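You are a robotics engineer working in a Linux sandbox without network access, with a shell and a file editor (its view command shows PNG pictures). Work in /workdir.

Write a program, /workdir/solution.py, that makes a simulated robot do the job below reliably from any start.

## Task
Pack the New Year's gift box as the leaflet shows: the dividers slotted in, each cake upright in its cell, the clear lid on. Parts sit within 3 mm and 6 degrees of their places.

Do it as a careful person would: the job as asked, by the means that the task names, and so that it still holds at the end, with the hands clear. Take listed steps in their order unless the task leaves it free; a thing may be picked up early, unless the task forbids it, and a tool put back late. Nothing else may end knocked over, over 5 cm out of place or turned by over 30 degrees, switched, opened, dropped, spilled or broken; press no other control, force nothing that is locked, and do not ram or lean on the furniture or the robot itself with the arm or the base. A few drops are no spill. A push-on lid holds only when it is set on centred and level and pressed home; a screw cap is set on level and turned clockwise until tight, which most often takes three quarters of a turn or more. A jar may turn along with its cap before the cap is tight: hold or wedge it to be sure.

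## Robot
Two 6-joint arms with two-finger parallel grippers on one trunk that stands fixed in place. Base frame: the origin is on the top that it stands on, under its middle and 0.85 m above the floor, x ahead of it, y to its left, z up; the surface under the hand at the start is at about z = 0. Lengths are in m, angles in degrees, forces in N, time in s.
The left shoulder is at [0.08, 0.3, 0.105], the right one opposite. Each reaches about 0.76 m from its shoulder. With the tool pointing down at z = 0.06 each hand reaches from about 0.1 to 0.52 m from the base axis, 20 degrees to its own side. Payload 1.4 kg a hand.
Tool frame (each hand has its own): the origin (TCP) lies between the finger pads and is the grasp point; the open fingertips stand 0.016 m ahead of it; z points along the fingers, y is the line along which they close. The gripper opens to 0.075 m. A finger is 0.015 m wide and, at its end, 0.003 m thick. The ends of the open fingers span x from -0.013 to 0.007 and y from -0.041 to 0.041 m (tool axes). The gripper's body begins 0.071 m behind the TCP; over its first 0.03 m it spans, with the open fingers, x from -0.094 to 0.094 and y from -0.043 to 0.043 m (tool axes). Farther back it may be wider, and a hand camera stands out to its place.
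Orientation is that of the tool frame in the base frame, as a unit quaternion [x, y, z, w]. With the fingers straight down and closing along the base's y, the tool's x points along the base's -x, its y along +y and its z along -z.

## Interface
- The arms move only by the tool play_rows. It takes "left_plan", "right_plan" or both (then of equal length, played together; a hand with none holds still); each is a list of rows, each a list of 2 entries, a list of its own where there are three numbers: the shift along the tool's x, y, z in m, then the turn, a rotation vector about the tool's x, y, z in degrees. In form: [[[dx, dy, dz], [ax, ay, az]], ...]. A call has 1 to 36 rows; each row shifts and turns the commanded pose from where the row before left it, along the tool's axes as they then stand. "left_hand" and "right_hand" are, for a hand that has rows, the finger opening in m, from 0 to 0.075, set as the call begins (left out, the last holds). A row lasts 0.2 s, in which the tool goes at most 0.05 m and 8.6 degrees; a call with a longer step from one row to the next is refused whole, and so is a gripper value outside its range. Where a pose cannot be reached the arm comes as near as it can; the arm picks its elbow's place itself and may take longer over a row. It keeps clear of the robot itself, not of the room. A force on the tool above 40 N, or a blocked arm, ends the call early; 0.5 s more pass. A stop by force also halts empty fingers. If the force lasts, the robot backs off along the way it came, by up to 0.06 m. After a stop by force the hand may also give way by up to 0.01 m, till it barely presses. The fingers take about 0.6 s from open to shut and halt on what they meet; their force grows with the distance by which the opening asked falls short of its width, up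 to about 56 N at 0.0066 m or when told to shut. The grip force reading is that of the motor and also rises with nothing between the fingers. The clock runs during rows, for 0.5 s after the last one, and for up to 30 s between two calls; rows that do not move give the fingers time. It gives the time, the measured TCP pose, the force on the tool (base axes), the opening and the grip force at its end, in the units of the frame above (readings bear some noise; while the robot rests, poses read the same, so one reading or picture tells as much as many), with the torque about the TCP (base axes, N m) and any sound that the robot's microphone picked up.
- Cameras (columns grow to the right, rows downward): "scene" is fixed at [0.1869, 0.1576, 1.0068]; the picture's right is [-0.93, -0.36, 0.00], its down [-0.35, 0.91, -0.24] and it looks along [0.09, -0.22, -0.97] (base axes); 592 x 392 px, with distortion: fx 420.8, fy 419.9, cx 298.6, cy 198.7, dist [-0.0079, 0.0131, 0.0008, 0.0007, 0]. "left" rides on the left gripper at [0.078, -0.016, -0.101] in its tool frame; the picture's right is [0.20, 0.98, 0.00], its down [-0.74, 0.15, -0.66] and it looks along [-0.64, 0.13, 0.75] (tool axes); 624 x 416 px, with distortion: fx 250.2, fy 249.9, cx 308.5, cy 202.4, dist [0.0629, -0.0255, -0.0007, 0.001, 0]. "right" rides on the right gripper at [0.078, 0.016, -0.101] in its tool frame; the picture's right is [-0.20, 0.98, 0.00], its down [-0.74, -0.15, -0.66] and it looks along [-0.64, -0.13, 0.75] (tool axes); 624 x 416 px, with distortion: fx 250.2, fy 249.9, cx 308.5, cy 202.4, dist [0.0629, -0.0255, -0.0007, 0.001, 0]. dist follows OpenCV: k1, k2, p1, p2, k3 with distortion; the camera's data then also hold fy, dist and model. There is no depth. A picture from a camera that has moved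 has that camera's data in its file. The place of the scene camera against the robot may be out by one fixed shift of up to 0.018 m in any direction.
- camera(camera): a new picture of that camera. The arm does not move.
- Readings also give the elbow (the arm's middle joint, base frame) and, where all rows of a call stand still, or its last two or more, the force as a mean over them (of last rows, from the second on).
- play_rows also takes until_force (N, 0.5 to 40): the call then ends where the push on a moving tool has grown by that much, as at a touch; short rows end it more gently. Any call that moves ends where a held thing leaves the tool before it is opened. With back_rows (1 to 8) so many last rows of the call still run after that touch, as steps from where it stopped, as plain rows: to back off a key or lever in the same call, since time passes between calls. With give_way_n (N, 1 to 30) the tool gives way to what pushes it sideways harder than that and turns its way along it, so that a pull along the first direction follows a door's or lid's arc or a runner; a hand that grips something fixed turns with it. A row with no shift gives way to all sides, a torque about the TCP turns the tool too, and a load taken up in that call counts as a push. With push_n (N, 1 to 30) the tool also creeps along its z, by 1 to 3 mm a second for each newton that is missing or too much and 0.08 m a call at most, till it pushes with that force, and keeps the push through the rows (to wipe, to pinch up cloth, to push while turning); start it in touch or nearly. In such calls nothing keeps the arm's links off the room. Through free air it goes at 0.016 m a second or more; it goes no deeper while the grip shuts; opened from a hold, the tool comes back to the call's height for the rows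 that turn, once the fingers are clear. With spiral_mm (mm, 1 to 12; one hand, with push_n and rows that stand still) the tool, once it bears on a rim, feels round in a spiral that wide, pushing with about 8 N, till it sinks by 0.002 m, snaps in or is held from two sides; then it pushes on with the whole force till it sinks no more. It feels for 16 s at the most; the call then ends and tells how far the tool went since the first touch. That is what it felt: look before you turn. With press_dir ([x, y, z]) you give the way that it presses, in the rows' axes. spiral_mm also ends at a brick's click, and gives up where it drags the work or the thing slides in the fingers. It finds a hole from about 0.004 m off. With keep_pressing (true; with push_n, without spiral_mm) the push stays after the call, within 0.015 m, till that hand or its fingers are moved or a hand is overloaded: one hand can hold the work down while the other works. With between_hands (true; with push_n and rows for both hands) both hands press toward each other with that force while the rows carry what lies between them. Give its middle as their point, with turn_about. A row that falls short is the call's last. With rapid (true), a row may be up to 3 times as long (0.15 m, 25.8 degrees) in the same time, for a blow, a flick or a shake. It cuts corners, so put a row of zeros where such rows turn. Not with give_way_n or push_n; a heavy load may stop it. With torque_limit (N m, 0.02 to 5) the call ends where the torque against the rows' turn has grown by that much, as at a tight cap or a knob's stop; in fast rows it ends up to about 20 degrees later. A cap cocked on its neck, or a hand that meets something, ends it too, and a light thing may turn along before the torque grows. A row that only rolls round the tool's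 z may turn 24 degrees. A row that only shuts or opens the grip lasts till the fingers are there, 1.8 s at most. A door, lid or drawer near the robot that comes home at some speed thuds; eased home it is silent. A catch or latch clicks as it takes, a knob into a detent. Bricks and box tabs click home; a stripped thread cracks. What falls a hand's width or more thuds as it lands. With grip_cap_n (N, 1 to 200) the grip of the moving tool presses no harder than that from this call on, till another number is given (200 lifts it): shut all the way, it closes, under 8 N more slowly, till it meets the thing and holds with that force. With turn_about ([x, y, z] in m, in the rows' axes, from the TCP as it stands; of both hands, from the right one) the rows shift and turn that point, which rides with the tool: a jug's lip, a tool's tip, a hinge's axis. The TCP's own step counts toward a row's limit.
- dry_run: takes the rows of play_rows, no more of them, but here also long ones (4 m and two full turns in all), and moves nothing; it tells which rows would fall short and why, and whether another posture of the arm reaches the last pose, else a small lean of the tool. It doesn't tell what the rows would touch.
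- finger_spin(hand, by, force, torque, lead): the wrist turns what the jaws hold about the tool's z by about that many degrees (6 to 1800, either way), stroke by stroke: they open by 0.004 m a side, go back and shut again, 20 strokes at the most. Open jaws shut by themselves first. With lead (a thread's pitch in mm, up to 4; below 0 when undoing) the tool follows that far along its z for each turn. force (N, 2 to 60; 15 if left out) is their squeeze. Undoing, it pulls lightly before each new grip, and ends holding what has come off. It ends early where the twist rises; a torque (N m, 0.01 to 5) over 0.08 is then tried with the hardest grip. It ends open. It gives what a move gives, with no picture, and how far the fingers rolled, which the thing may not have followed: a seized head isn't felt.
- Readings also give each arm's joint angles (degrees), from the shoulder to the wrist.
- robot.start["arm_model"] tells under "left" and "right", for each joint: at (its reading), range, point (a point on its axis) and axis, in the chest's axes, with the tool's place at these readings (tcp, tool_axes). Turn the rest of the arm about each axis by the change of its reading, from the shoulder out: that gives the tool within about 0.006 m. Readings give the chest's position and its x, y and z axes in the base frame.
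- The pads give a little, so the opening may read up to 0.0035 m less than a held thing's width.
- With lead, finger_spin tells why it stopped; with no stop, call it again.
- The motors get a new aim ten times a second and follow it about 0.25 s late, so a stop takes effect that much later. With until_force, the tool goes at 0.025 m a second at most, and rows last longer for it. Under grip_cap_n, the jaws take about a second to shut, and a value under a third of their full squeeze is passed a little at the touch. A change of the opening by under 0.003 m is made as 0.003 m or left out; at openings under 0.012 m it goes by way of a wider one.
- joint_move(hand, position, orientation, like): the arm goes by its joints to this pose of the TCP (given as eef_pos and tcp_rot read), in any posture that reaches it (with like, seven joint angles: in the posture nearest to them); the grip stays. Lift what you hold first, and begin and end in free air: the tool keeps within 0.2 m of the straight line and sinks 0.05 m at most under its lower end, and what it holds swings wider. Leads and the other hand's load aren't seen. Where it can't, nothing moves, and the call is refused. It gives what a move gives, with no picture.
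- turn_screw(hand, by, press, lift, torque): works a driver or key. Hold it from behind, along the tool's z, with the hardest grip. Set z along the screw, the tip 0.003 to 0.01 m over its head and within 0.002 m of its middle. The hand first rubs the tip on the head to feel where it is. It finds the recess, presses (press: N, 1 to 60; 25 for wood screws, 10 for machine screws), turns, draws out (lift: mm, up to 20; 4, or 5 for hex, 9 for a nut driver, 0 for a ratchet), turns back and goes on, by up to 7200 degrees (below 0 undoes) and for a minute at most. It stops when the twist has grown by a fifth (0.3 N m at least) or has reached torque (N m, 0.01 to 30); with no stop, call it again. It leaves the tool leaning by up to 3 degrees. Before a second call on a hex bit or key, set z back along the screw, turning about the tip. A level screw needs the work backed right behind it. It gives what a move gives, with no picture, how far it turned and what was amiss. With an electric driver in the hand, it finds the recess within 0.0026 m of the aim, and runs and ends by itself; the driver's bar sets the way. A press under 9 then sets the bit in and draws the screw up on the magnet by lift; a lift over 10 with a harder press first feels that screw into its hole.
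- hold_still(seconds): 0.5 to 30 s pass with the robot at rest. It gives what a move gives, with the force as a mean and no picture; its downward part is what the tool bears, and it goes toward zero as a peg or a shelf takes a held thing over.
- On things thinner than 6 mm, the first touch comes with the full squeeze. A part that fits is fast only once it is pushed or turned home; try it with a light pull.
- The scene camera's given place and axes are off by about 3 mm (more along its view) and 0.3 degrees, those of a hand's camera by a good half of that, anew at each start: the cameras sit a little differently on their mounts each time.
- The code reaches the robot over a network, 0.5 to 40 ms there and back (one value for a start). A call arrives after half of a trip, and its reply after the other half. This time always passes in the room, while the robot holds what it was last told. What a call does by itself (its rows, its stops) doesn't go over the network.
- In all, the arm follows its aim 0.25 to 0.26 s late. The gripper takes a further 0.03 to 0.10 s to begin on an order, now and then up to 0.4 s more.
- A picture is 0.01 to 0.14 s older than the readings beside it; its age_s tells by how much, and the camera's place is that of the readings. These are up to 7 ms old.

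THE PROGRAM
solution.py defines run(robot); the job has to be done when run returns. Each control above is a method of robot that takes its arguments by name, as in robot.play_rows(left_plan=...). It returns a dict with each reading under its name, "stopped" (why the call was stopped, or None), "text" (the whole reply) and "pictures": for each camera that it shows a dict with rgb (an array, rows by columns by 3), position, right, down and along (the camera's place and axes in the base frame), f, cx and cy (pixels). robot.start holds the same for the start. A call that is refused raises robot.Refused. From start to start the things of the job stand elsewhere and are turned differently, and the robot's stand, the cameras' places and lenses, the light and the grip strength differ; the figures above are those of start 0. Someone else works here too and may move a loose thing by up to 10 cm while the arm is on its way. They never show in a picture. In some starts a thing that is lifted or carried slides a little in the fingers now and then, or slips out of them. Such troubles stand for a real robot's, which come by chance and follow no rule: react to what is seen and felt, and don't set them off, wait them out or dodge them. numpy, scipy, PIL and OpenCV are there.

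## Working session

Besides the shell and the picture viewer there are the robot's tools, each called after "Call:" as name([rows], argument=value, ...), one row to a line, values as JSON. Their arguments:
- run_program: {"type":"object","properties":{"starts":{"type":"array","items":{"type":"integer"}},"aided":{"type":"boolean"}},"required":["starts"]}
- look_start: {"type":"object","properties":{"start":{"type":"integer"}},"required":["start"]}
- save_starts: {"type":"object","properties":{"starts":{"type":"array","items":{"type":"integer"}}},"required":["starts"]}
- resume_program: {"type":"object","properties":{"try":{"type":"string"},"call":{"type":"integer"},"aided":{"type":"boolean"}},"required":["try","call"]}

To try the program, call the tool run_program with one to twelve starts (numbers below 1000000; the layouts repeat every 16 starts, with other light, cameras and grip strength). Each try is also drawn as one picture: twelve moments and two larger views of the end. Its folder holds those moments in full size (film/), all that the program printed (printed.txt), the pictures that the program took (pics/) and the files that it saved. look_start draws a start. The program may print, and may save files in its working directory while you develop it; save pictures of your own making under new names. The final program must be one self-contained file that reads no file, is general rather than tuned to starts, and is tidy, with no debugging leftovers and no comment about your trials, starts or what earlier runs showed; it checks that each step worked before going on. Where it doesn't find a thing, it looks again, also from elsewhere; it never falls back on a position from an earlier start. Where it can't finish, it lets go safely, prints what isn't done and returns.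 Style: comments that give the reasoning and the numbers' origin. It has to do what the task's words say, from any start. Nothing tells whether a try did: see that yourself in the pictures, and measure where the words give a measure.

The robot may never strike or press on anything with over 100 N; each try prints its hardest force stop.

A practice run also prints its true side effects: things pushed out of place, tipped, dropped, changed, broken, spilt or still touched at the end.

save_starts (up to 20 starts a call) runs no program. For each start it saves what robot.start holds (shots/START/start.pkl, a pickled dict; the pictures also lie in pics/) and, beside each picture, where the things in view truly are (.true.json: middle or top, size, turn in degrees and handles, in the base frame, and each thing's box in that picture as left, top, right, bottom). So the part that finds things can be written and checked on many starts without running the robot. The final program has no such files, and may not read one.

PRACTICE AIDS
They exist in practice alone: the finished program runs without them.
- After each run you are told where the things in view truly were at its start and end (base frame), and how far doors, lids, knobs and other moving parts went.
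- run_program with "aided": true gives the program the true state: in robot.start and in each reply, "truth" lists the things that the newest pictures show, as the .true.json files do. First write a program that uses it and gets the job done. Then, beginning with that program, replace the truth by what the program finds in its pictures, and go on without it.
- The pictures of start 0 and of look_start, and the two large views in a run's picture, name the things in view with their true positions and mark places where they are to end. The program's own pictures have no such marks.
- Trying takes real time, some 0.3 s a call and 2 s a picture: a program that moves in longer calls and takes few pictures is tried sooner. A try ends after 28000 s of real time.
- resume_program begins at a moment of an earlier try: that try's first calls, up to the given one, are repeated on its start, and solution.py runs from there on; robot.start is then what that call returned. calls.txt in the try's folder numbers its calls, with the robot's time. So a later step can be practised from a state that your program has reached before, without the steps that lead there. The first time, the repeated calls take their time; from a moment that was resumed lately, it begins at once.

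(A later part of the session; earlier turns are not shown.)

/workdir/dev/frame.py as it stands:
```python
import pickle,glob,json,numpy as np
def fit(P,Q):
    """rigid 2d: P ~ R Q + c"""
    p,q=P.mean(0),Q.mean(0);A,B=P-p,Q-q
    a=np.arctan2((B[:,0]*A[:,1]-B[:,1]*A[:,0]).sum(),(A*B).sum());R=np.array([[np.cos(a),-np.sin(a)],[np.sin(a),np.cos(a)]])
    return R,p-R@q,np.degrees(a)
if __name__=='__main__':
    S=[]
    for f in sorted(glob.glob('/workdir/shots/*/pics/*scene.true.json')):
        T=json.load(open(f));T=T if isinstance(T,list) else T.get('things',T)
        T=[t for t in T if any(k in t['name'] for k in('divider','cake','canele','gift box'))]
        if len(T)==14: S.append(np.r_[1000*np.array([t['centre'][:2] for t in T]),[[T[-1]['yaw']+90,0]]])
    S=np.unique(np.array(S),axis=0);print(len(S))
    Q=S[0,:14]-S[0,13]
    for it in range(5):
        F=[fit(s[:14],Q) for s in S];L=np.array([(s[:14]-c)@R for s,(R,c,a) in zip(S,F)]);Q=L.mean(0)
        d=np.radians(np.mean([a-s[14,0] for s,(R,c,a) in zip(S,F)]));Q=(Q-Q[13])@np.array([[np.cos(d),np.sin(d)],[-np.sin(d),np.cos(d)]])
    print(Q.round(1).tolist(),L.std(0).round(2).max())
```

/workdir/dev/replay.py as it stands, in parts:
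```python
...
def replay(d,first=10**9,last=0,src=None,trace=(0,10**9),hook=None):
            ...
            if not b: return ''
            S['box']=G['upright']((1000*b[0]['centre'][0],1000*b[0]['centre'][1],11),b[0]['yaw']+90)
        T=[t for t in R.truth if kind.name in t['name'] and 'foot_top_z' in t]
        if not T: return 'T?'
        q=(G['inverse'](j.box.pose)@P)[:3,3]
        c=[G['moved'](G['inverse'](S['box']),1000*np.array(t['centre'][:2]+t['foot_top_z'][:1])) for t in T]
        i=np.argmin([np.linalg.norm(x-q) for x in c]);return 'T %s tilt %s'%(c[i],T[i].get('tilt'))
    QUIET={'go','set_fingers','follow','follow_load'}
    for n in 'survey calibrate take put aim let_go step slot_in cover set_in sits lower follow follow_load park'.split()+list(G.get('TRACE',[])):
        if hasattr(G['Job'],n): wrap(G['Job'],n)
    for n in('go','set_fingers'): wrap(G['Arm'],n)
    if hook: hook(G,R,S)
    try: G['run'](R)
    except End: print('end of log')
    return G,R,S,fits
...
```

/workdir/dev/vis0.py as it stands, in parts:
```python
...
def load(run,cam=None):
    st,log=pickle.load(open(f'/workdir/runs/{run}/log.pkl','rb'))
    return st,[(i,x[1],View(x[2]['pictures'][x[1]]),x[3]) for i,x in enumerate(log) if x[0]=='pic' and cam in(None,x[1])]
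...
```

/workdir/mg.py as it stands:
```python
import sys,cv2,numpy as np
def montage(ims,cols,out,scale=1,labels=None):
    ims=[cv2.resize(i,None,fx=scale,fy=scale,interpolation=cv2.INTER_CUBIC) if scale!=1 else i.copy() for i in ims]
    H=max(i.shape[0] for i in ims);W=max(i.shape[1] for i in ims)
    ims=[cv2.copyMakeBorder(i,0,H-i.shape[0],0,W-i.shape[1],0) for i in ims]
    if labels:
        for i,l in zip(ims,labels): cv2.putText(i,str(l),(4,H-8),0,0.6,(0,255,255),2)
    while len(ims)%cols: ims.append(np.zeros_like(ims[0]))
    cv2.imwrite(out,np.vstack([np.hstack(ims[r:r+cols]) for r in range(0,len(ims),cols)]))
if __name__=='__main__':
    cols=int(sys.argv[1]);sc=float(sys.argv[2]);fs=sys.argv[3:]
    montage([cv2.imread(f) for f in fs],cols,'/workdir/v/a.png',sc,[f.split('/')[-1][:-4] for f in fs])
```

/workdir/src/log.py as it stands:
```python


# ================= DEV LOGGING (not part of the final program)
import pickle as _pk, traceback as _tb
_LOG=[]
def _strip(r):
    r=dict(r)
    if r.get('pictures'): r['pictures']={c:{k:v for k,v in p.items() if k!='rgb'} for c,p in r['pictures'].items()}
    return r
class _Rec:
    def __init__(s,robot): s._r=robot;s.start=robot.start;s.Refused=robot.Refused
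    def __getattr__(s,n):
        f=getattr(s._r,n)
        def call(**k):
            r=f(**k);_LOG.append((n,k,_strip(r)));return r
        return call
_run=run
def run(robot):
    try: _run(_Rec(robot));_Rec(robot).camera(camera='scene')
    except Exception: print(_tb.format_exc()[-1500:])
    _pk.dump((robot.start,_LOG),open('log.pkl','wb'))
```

```bash
cd /workdir && cat > dev/offs.py <<'EOF'
"""offs.py PREFIX: true offsets of cakes: before release, after rising, at the end"""
import sys,re;sys.path.insert(0,'/workdir/dev')
from frame import *
np.set_printoptions(precision=1,suppress=True,sign=' ',floatmode='fixed')
Q=np.array([[179.6, -16.2], [147.6, -16.1], [115.6, -15.9], [83.5, -15.8], [-33.3, 260.7], [95.1, 323.2], [229.2, -51.4], [31.0, 323.4], [94.8, 260.1], [-33.1, 323.8], [30.8, 260.6], [229.6, 28.5], [202.7, 223.7]])
CELLS=[(x,y) for x in(22,-22) for y in(66,22,-22,-66)]
isc=lambda t:'cake' in t['name'] or 'canele' in t['name']
ALL=[]
for f in sorted(sum([glob.glob(f'/workdir/runs/{a}*/log.pkl') for a in sys.argv[1:]],[])):
    s,log=pickle.load(open(f,'rb'));T=[t for t in s.get('truth',[]) if any(k in t['name'] for k in('divider','cake','canele','gift box lid'))]
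    if len(T)!=13: continue
    R,c,a=fit(1000*np.array([t['centre'][:2] for t in T]),Q);a=np.radians(a-.3);R=np.array([[np.cos(a),-np.sin(a)],[np.sin(a),np.cos(a)]])
    loc=lambda t:(1000*np.array(t['centre'][:2])-c)@R
    b=np.mean([loc(t) for n,k,r in log[150:] for t in r.get('truth',[]) if t['name']=='gift box'],0)
    E=log[-1][2]['truth'];D=[loc(t) for t in E if 'divider' in t['name']]
    if len(D)<4: continue
    o=np.array([(b[0]+D[0][0])/2,(b[1]*2+sum(d[1] for d in D[1:]))/5])
    def off(T,cell):
        C=[loc(t)-o-cell for t in T if isc(t) and t['centre'][2]<.043];C=[d for d in C if np.linalg.norm(d)<10]
        return C[0] if C else None
    P=[l for l in open(f[:-7]+'printed.txt') if re.match('(green|straw|canele)',l)]
    if 'v' in sys.argv: print(f[14:-8])
    for j,cell in enumerate(CELLS):
        rel=[i for i,(n,k,r) in enumerate(log) if 'grip_cap_n' in k and max(k.get('left_hand',0),k.get('right_hand',0))>.0365 and log[i-1][0]=='camera' and off(log[i-1][2]['truth'],cell) is not None
             and np.linalg.norm(((1000*np.array(r[('left' if 'left_hand' in k else 'right')+'_eef_pos'][:2])-c)@R)-cell)<21]
        if not rel or off(E,cell) is None: continue
        i=rel[-1];A=off(log[i-1][2]['truth'],cell);B=off(log[i+2][2]['truth'],cell);F=off(E,cell)
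        t=min([t for t in log[i-1][2]['truth'] if isc(t)],key=lambda t:np.linalg.norm(loc(t)-o-cell))
        if 'v' in sys.argv: print('  ',i+1,'lr'['right_hand' in log[i][1]],'held',A,'z%.0f tilt %s'%(1000*t['centre'][2]-35,t['tilt']),'free',B,'end',F,'%.1f'%np.linalg.norm(F),P[j].strip() if len(P)==8 else '')
        if B is not None: ALL.append(np.r_[A,B,F])
A=np.array(ALL);print(len(A),'mean',A.mean(0),'sd',A.std(0),'end norm p50/90/max',np.percentile(np.linalg.norm(A[:,4:],axis=1),[50,90,100]),'release sd',(A[:,2:4]-A[:,:2]).std(0),'later sd',(A[:,4:]-A[:,2:4]).std(0))
EOF
python3 dev/offs.py 030 v; python3 dev/offs.py 016
```

```text
030_start101
   157 l held [ 1.6  1.5] z1 tilt 0 free [ 1.6  1.5] end [ 0.6  1.6] 1.7 green tea cake [1.  1.2] 0
   184 l held [-0.4  1.6] z5 tilt 0 free [ 0.6  1.5] end [-0.5  0.6] 0.8 canele [0.4 0.1] 0
   259 r held [ 0.4  0.4] z1 tilt 0 free [ 0.4  0.4] end [ 0.5  1.4] 1.5 strawberry cake [0.7 0.8] 0
   292 l held [-0.7 -0.6] z1 tilt 0 free [-0.7 -0.6] end [-0.7 -0.6] 1.0 canele [-0.6 -1. ] 0
   327 l held [-0.6 -0.3] z4 tilt 1 free [-0.6 -0.3] end [-0.6 -0.3] 0.7 canele [-0.7 -0.3] 0
   358 l held [ 0.4  0.6] z1 tilt 0 free [ 1.4  0.5] end [ 1.4  0.5] 1.5 strawberry cake [ 0.7 -0.2] 0
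   391 l held [ 0.3  0.5] z3 tilt 1 free [ 0.4  1.5] end [ 0.4  1.5] 1.5 canele [-0.   0.4] 0
   428 r held [ 0.2  0.4] z2 tilt 0 free [ 0.2 -0.6] end [ 0.2 -0.6] 0.7 green tea cake [0.3 0.4] 0
030_start102
   159 r held [-1.4 -1.4] z2 tilt 1 free [-0.4 -1.3] end [-0.4 -1.3] 1.3 green tea cake [-0.4 -0.8] 0
   190 r held [-2.4 -1.9] z3 tilt 2 free [-2.6 -0.9] end [-1.7  0.2] 1.7 canele [-2.  -0.4] [-1.2  0. ] 20
   230 r held [-0.8 -0.1] z1 tilt 1 free [-0.8 -0.1] end [ 0.2  0.0] 0.2 strawberry cake [0.2 0.4] 0
   257 r held [-0.9 -0.5] z3 tilt 1 free [-0.9 -0.5] end [-1.0  0.5] 1.1 canele [-1.   0.7] 0
   407 r held [-0.1 -1.3] z3 tilt 1 free [ 0.7 -0.2] end [ 0.7 -0.2] 0.7 green tea cake [ 0.7 -0.1] 0
030_start103
   147 l held [-0.3  0.8] z2 tilt 1 free [-0.4  1.8] end [-0.4  1.8] 1.8 green tea cake [-0.2  0.5] 0
   216 r held [-1.3 -0.1] z2 tilt 0 free [-1.3 -0.1] end [-1.3 -0.1] 1.3 strawberry cake [-0.6 -0.2] 0
   249 r held [-0.3 -0.4] z3 tilt 1 free [-1.4  0.4] end [-1.4  0.4] 1.5 canele [-1.3 -0.1] 0
   483 l held [ 1.3  0.3] z0 tilt 0 free [ 1.3  0.3] end [ 1.3  0.3] 1.3 canele [ 0.5 -0.2] 0
   446 r held [ 0.3 -0.3] z3 tilt 0 free [ 0.3 -0.3] end [ 0.3 -0.3] 0.4 green tea cake [ 0.8 -0.4] 0
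030_start104
   165 l held [-0.9  0.3] z3 tilt 0 free [-0.9  0.3] end [-0.9  0.3] 0.9 green tea cake [-0.2 -0.7] 0
   192 l held [-2.1  1.1] z4 tilt 0 free [-1.1  1.0] end [-1.1  1.0] 1.5 canele [-0.3 -0.6] 0
   263 l held [-0.8  0.3] z3 tilt 1 free [-0.8  0.3] end [-0.8  0.3] 0.9 canele [-0.3  0.7] 0
   300 l held [-1.2  0.6] z3 tilt 1 free [-1.2  0.6] end [-1.2  0.6] 1.3 canele [ 0.  -0.2] 0
   329 l held [-0.4  1.2] z2 tilt 1 free [-0.3  2.2] end [-0.3  2.2] 2.2 strawberry cake [-0.2  1.2] 0
   450 l held [-0.2 -0.5] z2 tilt 1 free [-0.1  0.5] end [-0.1  0.5] 0.5 green tea cake [ 0.7 -0.2] 0
24 mean [-0.4  0.1 -0.3  0.3 -0.3  0.4] sd [ 0.9  0.9  1.0  0.9  0.8  0.8] end norm p50/90/max [ 1.3  1.7  2.2] release sd [ 0.5  0.5] later sd [ 0.4  0.4]
43 mean [-0.6  0.3 -0.5  0.5 -0.5  0.5] sd [ 0.7  1.0  0.9  1.0  0.9  1.0] end norm p50/90/max [ 1.2  2.2  3.0] release sd [ 0.6  0.5] later sd [ 0.2  0.2]
```

```bash
cd /workdir && sed -i "s/'survey calibrate take put aim let_go/'survey calibrate close_on take put aim let_go/" dev/replay.py && (python3 dev/replay.py 030_start104 360 450 > /tmp/r104.txt & python3 dev/replay.py 030_start101 0 500 > /tmp/r101.txt; wait); cut -c1-150 /tmp/r104.txt | head -90; awk '$1>=200 && $1<=232' /tmp/r101.txt | cut -c1-170
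```

```text
long divider [ 0.3 -0.3] 0
short divider [-0.3 -0.5] 0
short divider [-0.2 -0.6] 0
short divider [-0.2 -0.5] 0
green tea cake [-0.2 -0.7] 0
canele [-0.3 -0.6] 0
strawberry cake [-0.2 -0. ] 0
canele [-0.3  0.7] 0
canele [ 0.  -0.2] 0
strawberry cake [-0.2  1.2] 0
363 fingers (37.6,) 37.4 0.1
364 go l z92 miss [2.2 0 1.2 -0 0.2 0 ]
364 > sits left 
365 thing True [-21.6 -20.5 4.9 0 0 -68 ] T [-22.5 -19.4 5 ] tilt 0 84/96 36/40
canele [0.2 1.5] 0
365 > step green tea cake 
365 > survey green tea cake
365 > park right
365 > park left
366 go l z115 miss [0.3 -0.1 -1.1 0 -0.5 0 ]
367 go l z151 miss [1.1 3.3 1.2 -0.5 0.2 0.2]
368 > calibrate right
370 go r z88 miss [-1.1 0.2 -0.9 0.1 0.1 0.4]
371 thing False [231.6 31 -0 0 0 24.5] T [184.9 94.2 0 ] tilt 0 0/0 0/0
371 < take False
failed green tea cake False
372 fingers (83.89999999999999,) 74.9 0.1
373 go r z120 miss [-0.4 0.5 0.4 -0.1 -0 0 ]
373 > survey green tea cake
373 > park right
374 go r z151 miss [1.2 -0.8 -1.9 0 -0.1 -0.7]
374 > park left
375 > calibrate left
377 go l z106 miss [-0.8 0.4 1.4 -0.1 -0.1 -0 ]
378 thing True [184.7 94.7 -1.5 0 0 -63.8] T [183.7 93.3 0 ] tilt 0 34/38 73/87
379 go l z71 miss [1.1 0.1 2.7 0.1 0.4 -0.2]
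380 thing True [184.1 94.9 -0.5 0 0 -63.8] T [183.7 93.3 0 ] tilt 0 45/45 56/83
381 go l z56 miss [1.4 -0.1 2.4 0.2 0.5 0.2]
382 thing True [184.3 94.3 -0.6 0 0 -63.8] T [183.7 93.3 0 ] tilt 0 45/46 50/80
383 go l z55 miss [1 -0.2 2 0 0.1 -0.2]
384 thing True [183.9 94.6 -0.9 0 0 -63.8] T [183.7 93.3 0 ] tilt 0 42/46 52/80
385 go l z55 miss [0.1 -0.4 -0.6 0.1 0.3 -0.3]
386 thing True [184.1 94.2 -0.8 0 0 -63.8] T [183.7 93.3 0 ] tilt 0 42/46 60/84
386 > close_on left green tea cake
387 fingers (34.5,) 34.0 0.1
388 fingers (31.95,) 31.0 0.0
390 fingers (36.0,) 36.0 0.0
391 fingers (33.0,) 33.0 0.0
392 fingers (30.95,) 30.1 0.1
394 fingers (35.0,) 35.0 0.1
395 fingers (32.0,) 32.0 0.1
396 fingers (29.95,) 29.2 0.2
398 fingers (34.2,) 34.1 0.1
399 fingers (31.2,) 31.1 0.2
400 fingers (29.049999999999997,) 28.1 0.1
402 fingers (33.1,) 33.1 0.1
403 fingers (30.1,) 30.1 0.1
404 fingers (28.049999999999997,) 27.1 0.1
406 fingers (32.099999999999994,) 32.2 0.0
407 fingers (29.099999999999998,) 29.2 0.1
408 fingers (27.15,) 26.2 0.0
409 < close_on False
409 < take False
failed green tea cake False
410 fingers (35.2,) 35.0 0.0
411 go l z90 miss [1.8 -0.4 2.2 0.2 0.3 -0.1]
411 > survey green tea cake
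411 > park right
411 > park left
412 go l z115 miss [-0.6 0.3 0 -0.1 -0.1 0 ]
413 go l z151 miss [1.5 0.6 -2.2 0.1 -0.1 -0.1]
414 > calibrate left
416 go l z106 miss [-0.3 -1.7 1.9 0.5 -0.1 -0.2]
417 thing True [187.3 89 -1 0 0 -39.2] T [186 87 0.] tilt 0 0/0 87/87
418 go l z71 miss [-0.2 -0.2 0.2 0 0.2 -0.2]
419 thing True [187.7 89.1 -1.1 0 0 -39.2] T [186 87 0.] tilt 0 0/0 79/80
420 go l z55 miss [1.4 -0.2 1.4 0 0.3 0.3]
421 thing True [187.4 89.2 -0.9 0 0 -39.2] T [186 87 0.] tilt 0 0/0 79/80
422 go l z55 miss [-1 -0.4 -1.7 0.1 -0.3 -0.1]
423 thing True [187.2 89.3 -0.9 0 0 -39.2] T [186 87 0.] tilt 0 0/0 75/80
424 go l z55 miss [-0.1 -0.3 -0.1 0.1 -0 -0 ]
425 thing True [187.2 89.5 -1.2 0 0 -39.2] T [186 87 0.] tilt 0 0/0 78/80
425 > close_on left green tea cake
426 fingers (34.5,) 35.0 0.1
427 fingers (32.95,) 32.2 0.0
429 fingers (37.0,) 37.1 0.1
430 fingers (34.0,) 34.1 0.1
431 fingers (32.050000000000004,) 31.2 0.8
433 fingers (36.099999999999994,) 36.1 0.0
434 fingers (33.099999999999994,) 33.1 0.1
200 fingers (32.75,) 31.7 0.9
202 fingers (36.7,) 36.7 0.1
203 fingers (33.7,) 33.8 0.0
204 fingers (31.749999999999996,) 31.0 0.7
205 > put right 
206 go r z86 miss [2.6 -0 3.4 -0 0.5 -0 ]
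207 load True box [229.4 -47.1 25.7 0.2 0.3 17.1] held [20 0.1 40.8] T [229.1 -50.1 25 ] tilt 1 0/0 57/70 53/66
208 go r z112 miss [0.5 -0 2.2 0 0 0 ]
209 go r z112 miss [-0.8 1.5 -0.2 -0.5 0.3 -0.3]
209 > set_in right 
209 > aim right 
210 load True box [21.6 -20 56.4 0.1 0.1 34.1] held [20 0.1 40.7] T [21.7 -19.6 56 ] tilt 0 75/79 62/73 55/65
211 go r z95 miss [0.8 -1.4 0.3 0.4 0.3 0.6]
212 load True box [21.7 -23.8 37.9 -0.3 0.5 32.5] held [20 0 40.6] T [22.4 -23.6 37 ] tilt 1 82/86 54/65 57/66
213 go r z77 miss [2.6 -0.9 1 -0.1 0.3 0.1]
214 load True box [23.8 -22.1 18.5 0 -6 33.2] held [17.7 -0.1 42.4] T [21.4 -23.6 18 ] tilt 0 91/101 26/36 35/36
215 go r z63 miss [1.1 -0.4 -0.6 0.2 0.1 -0.3]
215 > aim right 
216 load True box [21.2 -23.5 6.3 -0.3 0.1 33.4] held [17.5 0.2 42.4] T [20.4 -23.5 4 ] tilt 5 96/113 24/29 22/29
218 load True box [24.2 -21.4 7.1 -0.3 -0.6 33.4] held [17.7 -0 42.4] T [22.5 -22.6 4 ] tilt 12 93/111 27/32 27/32
220 load True box [22.6 -21.1 6.9 -0 -0.4 33.5] held [17.7 -0 42.4] T [21.5 -21.6 4 ] tilt 10 94/113 29/32 28/31
221 fingers (40.0,) 39.8 0.0
222 go r z94 miss [1.1 -0 0.8 0 0.1 0.1]
222 > sits right 
223 thing True [19.6 -23.9 4.7 0 0 33.3] T [18.3 -24.3 5 ] tilt 0 99/110 38/46
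224 go r z113 miss [0.1 0 -0.3 -0 -0.2 -0 ]
225 thing True [18.9 -24.2 4.9 0 0 33.3] T [18.3 -24.3 5 ] tilt 0 97/106 37/47
226 go r z133 miss [-0 -0.1 -0.6 -0 0.1 -0 ]
227 thing True [18.5 -24.4 5 0 0 33.3] T [18.3 -24.3 5 ] tilt 0 86/93 40/43
227 < sits False
227 > survey strawberry cake
227 > park right
228 go r z151 miss [0.9 -0.1 -1.2 0.3 0.4 0.4]
228 > park left
229 > calibrate right
231 go r z92 miss [-1.8 1 -1.6 -0.5 -0.8 -0.2]
232 thing True [18.6 -24.4 4.9 0 0 33.2] T [18.3 -24.3 5 ] tilt 0 182/192 48/52
```

```bash
cd /workdir && wc -l src/*.py solution.py && cat build.sh && cat src/p1.py src/p2.py
```

```text
    21 src/log.py
   113 src/p1.py
   304 src/p2.py
   329 src/p3.py
   152 src/p4.py
   506 src/p5.py
  1425 solution.py
  2850 total
#!/bin/sh
# build.sh [final | HOOK]
cd /workdir/src; cat p1.py p2.py p3.py p4.py p5.py > ../solution.py
[ -f "../dev/hook_$1.py" ] && cat "../dev/hook_$1.py" >> ../solution.py
[ "$1" = final ] || cat log.py >> ../solution.py; python3 -m py_compile ../solution.py
"""Pack the New Year's gift box: long divider, short dividers, cakes, lid.

The scene camera tells roughly where things are.  The joint readings are off by
up to 2 cm and 6 degrees, so each arm learns its own error from what its hand
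camera sees of the box, and every grasp and every placing is aimed from close
by, by fitting the outlines of the things to that camera's picture.

Lengths are in mm and angles in degrees throughout; only the calls to the robot
are in m.  A pose is a 4 x 4 matrix.  A thing's frame lies in the middle of its
foot, with z up.
"""
from itertools import product
from typing import NamedTuple

import cv2
import numpy as np
from scipy.ndimage import correlate1d, gaussian_filter1d
from scipy.spatial.transform import Rotation


class Unfinished(Exception):
    """The job cannot be carried on."""


# ---------------------------------------------------------------- geometry

def rigid(shift=(0, 0, 0), turn=(0, 0, 0)):
    """The pose with this shift and this rotation vector."""
    pose = np.eye(4)
    pose[:3, :3] = cv2.Rodrigues(np.radians(np.array(turn, float)))[0]
    pose[:3, 3] = shift
    return pose


def nudge(six):
    return rigid(six[:3], six[3:])


def six_of(pose):
    """Shift and rotation vector of a pose: the inverse of nudge."""
    turn = Rotation.from_matrix(pose[:3, :3]).as_rotvec(degrees=True)
    return np.r_[pose[:3, 3], turn]


def inverse(pose):
    back = np.eye(4)
    back[:3, :3] = pose[:3, :3].T
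    back[:3, 3] = -pose[:3, :3].T @ pose[:3, 3]
    return back


def moved(pose, points):
    return np.asarray(points, float) @ pose[:3, :3].T + pose[:3, 3]


def upright(place, yaw=0.0):
    return rigid(place, (0, 0, yaw))


def raised(pose, height):
    return rigid((0, 0, height)) @ pose


def yaw_of(pose):
    return np.degrees(np.arctan2(pose[1, 0], pose[0, 0]))


def wrapped(angle, period=360):
    return (angle + period / 2) % period - period / 2


def spread(*sigmas):
    """The covariance of independent errors of these sizes."""
    return np.diag(np.square(np.array(sigmas, float)))


def slopes(function, at, step=1e-3):
    """The value of a vector function and its derivatives, by differences."""
    value = function(at)
    columns = [function(at + step * unit) - value for unit in np.eye(len(at))]
    return value, np.array(columns).T / step


def dots(start, end, pitch=4.0):
    """Points about pitch apart along a line, without its two ends."""
    start, end = np.array(start, float), np.array(end, float)
    count = max(1, round(np.linalg.norm(end - start) / pitch))
    return start + np.outer((np.arange(count) + 0.5) / count, end - start)


def prism(face, depth, pitch=4.0):
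    """Points along the edges of a flat polygon swept through the vector depth."""
    face = np.array(face, float)
    points = [face, face + depth]
    for corner, following in zip(face, np.roll(face, -1, 0)):
        side = dots(corner, following, pitch)
        points += [side, side + depth, dots(corner, corner + depth, pitch)]
    return np.vstack(points)


def rectangle(half_x, half_y, z):
    return np.array([(half_x, half_y, z), (-half_x, half_y, z),
                     (-half_x, -half_y, z), (half_x, -half_y, z)], float)


def lathe(profile):
    """Points on a round body, from (radius, z) pairs up its side."""
    profile = np.array(profile, float)
    rings = np.vstack([profile] + [dots(a, b) for a, b in zip(profile, profile[1:])])
    angles = np.radians(np.arange(0, 360, 6))
    return np.array([(r * np.cos(a), r * np.sin(a), z) for r, z in rings for a in angles])


# ---------------------------------------------------------------- pictures

# Colours in the plane of (R - G, G - B) / brightness, read off the pictures:
# the hue, the distances from it at which the likeness starts to fall and is
# gone, and the saturations between which the likeness rises from 0 to 1.
COLOURS = {
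    "box": (-4, 12, 22, 0.02, 0.20),
    "ribbon": (-2, 10, 20, 0.30, 0.55),
    "gold": (68, 14, 24, 0.02, 0.18),
    "green": (114, 14, 28, 0.02, 0.24),
    "pink": (-15, 5, 14, 0.02, 0.17),
    "brown": (20, 10, 20, 0.02, 0.12),
}


class Picture:
    """One camera picture, with its lens and the camera's reported pose."""

    def __init__(self, data):
        rgb = np.array(data["rgb"], np.float32)
        # Tray, counter and gripper are grey: they give the camera's colour cast.
        high, low = rgb.max(2), rgb.min(2)
        grey = rgb[(high - low < 0.25 * high) & (low > 30) & (high < 240)]
        if len(grey):
            rgb /= np.median(grey / grey.mean(1, keepdims=True), 0)
        self.rgb = rgb
        self.rows, self.columns = rgb.shape[:2]
        red, green, blue = cv2.GaussianBlur(rgb, (0, 0), 0.7).transpose(2, 0, 1)
        total = red + green + blue + 30  # the 30 calms the grain of dark parts
        self.hue = np.degrees(np.arctan2(green - blue, red - green))
        self.saturation = np.hypot(red - green, green - blue) / total
        self.light = np.log(rgb.max(2) + 15)
        self.focal = np.array([data["f"], data.get("fy", data["f"])])
        self.centre = np.array([data["cx"], data["cy"]])
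        self.distortion = np.array(data.get("dist", np.zeros(5)))
        axes = np.array([data["right"], data["down"], data["along"]]).T
        self.pose = rigid(1000 * np.array(data["position"]),
                          Rotation.from_matrix(axes).as_rotvec(degrees=True))
        self.hidden = np.zeros(rgb.shape[:2], np.uint8)
        self.likenesses = {}

    def likeness(self, colour):
        """For each pixel, from 0 to 1, how much it has this colour."""
        if colour not in self.likenesses:
            hue, near, far, pale, full = COLOURS[colour]
            by_hue = (far - abs(wrapped(self.hue - hue))) / (far - near)
            by_saturation = (self.saturation - pale) / (full - pale)
            likeness = by_hue.clip(0, 1) * by_saturation.clip(0, 1)
            if colour == "brown":
                # Where gold borders on red, their mix makes a thin brown line.
                likeness = cv2.morphologyEx(likeness, cv2.MORPH_OPEN, np.ones((3, 3)))
            self.likenesses[colour] = likeness
        return self.likenesses[colour]

    def project(self, points):
        """Pixels of points that are given in the camera's frame."""
        depth = np.maximum(points[..., 2], 10)
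        x, y = points[..., 0] / depth, points[..., 1] / depth
        k1, k2, p1, p2, k3 = self.distortion
        r2 = np.minimum(x * x + y * y, 2.6)  # the lens model ends at the corners
        radial = 1 + r2 * (k1 + r2 * (k2 + r2 * k3))
        bent = [x * radial + 2 * p1 * x * y + p2 * (r2 + 2 * x * x),
                y * radial + 2 * p2 * x * y + p1 * (r2 + 2 * y * y)]
        return np.stack(bent, -1) * self.focal + self.centre

    def normals(self, points, tangents):
        """Pixels of points on edges, and the edges' unit normals there."""
        pixels = self.project(points)
        along = self.project(points + 0.1 * tangents) - pixels
        along /= np.linalg.norm(along, axis=1, keepdims=True) + 1e-12
        return pixels, np.c_[along[:, 1], -along[:, 0]]

    def covering(self, pieces, margin=2):
        """A mask of what convex pieces (camera frame) cover, margin px wider."""
        mask = np.zeros_like(self.hidden)
        for piece in pieces:
            pixels = self.project(piece).clip(-3000, 3000).round().astype(np.int32)
            cv2.fillConvexPoly(mask, cv2.convexHull(pixels), 1)
        return cv2.dilate(mask, np.ones((2 * margin + 1,) * 2, np.uint8))

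    def shows(self, pixels, hidden):
        """Which pixels lie in the picture and outside the mask hidden."""
        u, v = pixels.round().astype(int).T
        inside = (u > 3) & (u < self.columns - 4) & (v > 3) & (v < self.rows - 4)
        inside[inside] = hidden[v[inside], u[inside]] == 0
        return inside

    def find_edges(self, field, pixels, normals, span, least):
        """Seek along each normal, within span px, an edge at which field falls.

        Returns the places, and whether it falls by more than least there.
        """
        steps = np.arange(-span - 4, span + 4.01, 0.5)
        lines = pixels[:, None] + normals[:, None] * steps[:, None]
        aside = normals[:, None, ::-1] * (-1, 1)
        levels, colours = (np.mean([sampled(image, lines + k * aside) for k in (-1, 0, 1)], 0)
                           for image in (field, self.rgb))
        # Glare and shade blur a likeness by some px.  So its fall, from 3 px
        # before to 3 px behind, only picks among the steps in the plain colours.
        fall = correlate1d(levels, -np.sign(np.arange(-6, 7)) / 6, axis=1)
        step = np.linalg.norm(gaussian_filter1d(colours, 1.5, axis=1, order=1), axis=2)
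        peaks = (step >= np.roll(step, 1, 1)) & (step >= np.roll(step, -1, 1)) & (step > 0.5)
        # Of two edges that are alike, the nearer one is the likelier.
        nearness = (abs(steps) <= span + 0.5) * (1 - 0.3 * np.square(steps / (span + 2)))
        rank = peaks * (fall > least) * fall * step ** 0.4 * nearness
        best = 1 + rank[:, 1:-1].argmax(1)
        before, at, after = (step[np.arange(len(best)), best + k] for k in (-1, 0, 1))
        vertex = (before - after) / (2 * (before - 2 * at + after) - 1e-9)
        offset = steps[best] + 0.5 * vertex.clip(-1, 1)
        return pixels + normals * offset[:, None], rank.max(1) > 0


def sampled(image, pixels):
    return cv2.remap(image, pixels.astype(np.float32), None, cv2.INTER_LINEAR,
                     borderMode=cv2.BORDER_REPLICATE)


# ---------------------------------------------------------------- shapes

class Shape:
    """A body of one colour, as convex pieces given by points on their edges."""

    def __init__(self, colour, pieces):
        self.colour = colour
        self.pieces = pieces
        self.points = np.vstack(pieces)

    def squeezed(self, share):
        return Shape(self.colour, [piece * (1, share, 1) for piece in self.pieces])

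    def seen_from(self, pose):
        return [moved(pose, piece) for piece in self.pieces]

    def outline(self, picture, pose):
        """The points on the outline at pose (camera frame), their pixels and normals."""
        flats, hulls = [], []
        for piece in self.seen_from(pose):
            flat = piece[:, :2] / np.maximum(piece[:, 2:], 10)
            corners = flat[cv2.convexHull(flat.astype(np.float32), returnPoints=False)[:, 0]]
            sides = np.roll(corners, -1, 0) - corners
            sides /= np.linalg.norm(sides, axis=1, keepdims=True) + 1e-12
            outward = np.c_[sides[:, 1], -sides[:, 0]]
            flats.append(flat)
            hulls.append((outward, (outward * corners).sum(1)))
        points, tangents = [], []
        for piece, flat, (outward, reach) in zip(self.pieces, flats, hulls):
            beyond = flat @ outward.T - reach
            on_hull = beyond.max(1) > -1e-4
            normal = outward[beyond.argmax(1)][on_hull]
            # An edge is part of the outline if no piece lies 2 px outside of it.
            probes = flat[on_hull] + normal * 2 / picture.focal
            free = np.all([(probes @ n.T - d).max(1) > 0 for n, d in hulls], 0)
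            points.append(piece[on_hull][free])
            tangents.append(normal[free] @ [(0, 1, 0), (-1, 0, 0)])
        points = np.vstack(points)
        return points, *picture.normals(moved(pose, points), np.vstack(tangents))

    def edge_sets(self, picture, pose, span):
        """What to seek: (points, pixels, normals, field, least fall per px)."""
        yield *self.outline(picture, pose), picture.likeness(self.colour), 0.08


class BoxShape(Shape):
    """The box: walls 3 thick and 27 high on a flange, 176 x 88 inside."""

    def __init__(self):
        super().__init__("box", [prism(rectangle(47, 91, 7), (0, 0, 20)),
                                 prism(rectangle(52.3, 96.3, 0.8), (0, 0, 6.2))])
        corners = rectangle(44, 88, 27)
        sides = [dots(a, b)[1:-1] for a, b in zip(corners, np.roll(corners, -1, 0))]
        self.inner = np.vstack(sides)
        self.inner_along = np.vstack([np.gradient(side, axis=0) / 4 for side in sides])

    def edge_sets(self, picture, pose, span):
        points, pixels, normals = self.outline(picture, pose)
        # Wooden brackets, 25 long, cover the flange at its corners.
        bare = (points[:, 2] > 26) | (abs(points[:, 0]) < 28) | (abs(points[:, 1]) < 70)
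        yield points[bare], pixels[bare], normals[bare], picture.likeness("box"), 0.08
        if span < 5:
            # The walls' top is a light band.  Its inner edge can be told from
            # the outer one where the band is over 3 px wide.
            along = self.inner_along
            pixels, normals = picture.normals(moved(pose, self.inner), along @ pose[:3, :3].T)
            outer = picture.project(moved(pose, self.inner + 3 * np.cross(along, (0, 0, 1))))
            wide = ((pixels - outer) * normals).sum(1) > 3
            yield self.inner[wide], pixels[wide], normals[wide], picture.light, 0.04


class FingerShape:
    """The edges of the wide open fingers that their own camera sees against the room."""

    # Ends of those edges in the tool frame, with y counted from the finger's
    # inner face; measured in the hand cameras' pictures.
    TIP, KNEE, ROOT = (6.81, 2.81, 15.89), (6.99, 7.45, -11.1), (6.89, 25.42, -54)
    BACK = (3.99, 0.31, 17.38), (-6.59, -0.4, 13.54), (-49, 2.14, -33.89)

    def __init__(self, mount):
        edges = [(self.KNEE, self.TIP), (self.ROOT, self.KNEE), self.BACK[:2], self.BACK[1:]]
        points, tangents = [], []
        for side in (1, -1):
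            for start, end in edges:
                line = (dots(start, end, 3.5)[1:-1] + (0, 37.5, 0)) * (1, side, 1)
                along = np.subtract(start, end) * (side, 1, side)
                points.append(line)
                tangents.append(np.tile(along / np.linalg.norm(along), (len(line), 1)))
        # Kept in the frame of the reported camera, whose error is what is fitted.
        self.points = moved(inverse(mount), np.vstack(points))
        self.tangents = np.vstack(tangents) @ mount[:3, :3]

    def edge_sets(self, picture, pose, span):
        edges = picture.normals(moved(pose, self.points), self.tangents @ pose[:3, :3].T)
        yield self.points, *edges, -picture.light, 0.05


def card_shape(length, slotted):
    """A card 27 high and 2 thick along x; its corners are cut off at the slots' level."""
    end, plain = length / 2, 27 - slotted
    cut = slotted + np.sign(plain - slotted) * 3
    face = [(end, -1, plain), (-end, -1, plain), (-end, -1, cut), (2 - end, -1, slotted),
            (end - 2, -1, slotted), (end, -1, cut)]
    return Shape("gold", [prism(face, (0, 2, 0), 2.5)])


def cup_cake_shape(colour):
    return Shape(colour, [lathe([(14.75, 0), (16.8, 25), (14.8, 33.9)])])


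class LidShape(Shape):
    """The lid is clear; what shows is the ribbon round its middle, and the bow."""

    def __init__(self):
        top = prism(rectangle(51.5, 9.1, 47.9), (0, 0, 0.3), 3)
        bow = lathe([(13.2, 48.2), (14.5, 61.7), (10.5, 64.3)])[::2]
        sides = [prism(rectangle(0.15, 9.1, 0) + (x, 0, 0), (0, 0, 48.2), 3) for x in (-51.5, 51.5)]
        super().__init__("ribbon", [top, bow, *sides])
        # Down the walls the ribbon shows from outside only.
        self.views = [Shape("ribbon", [top, bow, *side]) for side in (sides[:1], [], sides[1:])]

    def outline(self, picture, pose):
        return self.views[np.digitize(inverse(pose)[0, 3], (-51.5, 51.5))].outline(picture, pose)


BOX = BoxShape()


class Fit:
    """The pose (camera frame) at which a shape's edges best meet a picture's.

    guess and covariance, the latter for a nudge in the shape's own frame, say
    what was known before.  The edges are first sought as far off as that
    allows, then in ever narrower spans.  Results: pose, change (the nudge from
    guess), covariance, due (edge points that should show), met (those that
    do, within a pixel).
    """

    def __init__(self, picture, shape, guess, covariance, hidden=0):
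        hidden = picture.hidden | hidden
        self.change, self.covariance = np.zeros(6), covariance
        self.pose, self.due, self.met = guess, 0, 0
        prior = np.linalg.inv(covariance)
        sample = shape.points[::len(shape.points) // 20]
        _, motion = slopes(lambda x: picture.project(moved(guess @ nudge(x), sample)).ravel(),
                           self.change)
        doubt = np.sqrt(np.percentile(np.sum(motion @ covariance * motion, 1), 75))
        for span in [s for s in (30, 16, 8) if s < 4 * doubt] + [4, 2.5, 2]:
            points, normals, found, due = self.measure(picture, shape, span, hidden)
            if len(points) < 6:
                self.met = 0
                return

            def misses(change):
                pixels = picture.project(moved(guess @ nudge(change), points))
                return ((pixels - found) * normals).sum(1)

            # Single points are good to 0.2 px, but err alike along an edge, so
            # each counts as 1 px.  Cauchy weights fade out the wrong ones.
            scale = max(0.5, span / 4)
            for _ in range(4):
                miss, slope = slopes(misses, self.change)
                weighted = slope.T / (4 * (scale ** 2 + miss ** 2))
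                self.covariance = np.linalg.inv(weighted @ slope + prior)
                self.change = self.change - self.covariance @ (weighted @ miss + prior @ self.change)
            self.pose = guess @ nudge(self.change)
            self.due, self.met = due, int(np.sum(abs(misses(self.change)) < 1))

    def measure(self, picture, shape, span, hidden):
        parts, due = [(np.zeros((0, 3)), np.zeros((0, 2)), np.zeros((0, 2)))], 0
        for points, pixels, normals, field, least in shape.edge_sets(picture, self.pose, span):
            shown = picture.shows(pixels, hidden)
            due += shown.sum()
            if shown.any():
                found, clear = picture.find_edges(field, pixels[shown], normals[shown], span, least)
                clear &= picture.shows(found, hidden)
                parts.append((points[shown][clear], normals[shown][clear], found[clear]))
        return *(np.vstack(part) for part in zip(*parts)), due

    @property
    def share(self):
        return self.met / max(self.due, 1)

    def good(self, count, share):
        return self.met >= count and self.share >= share
```

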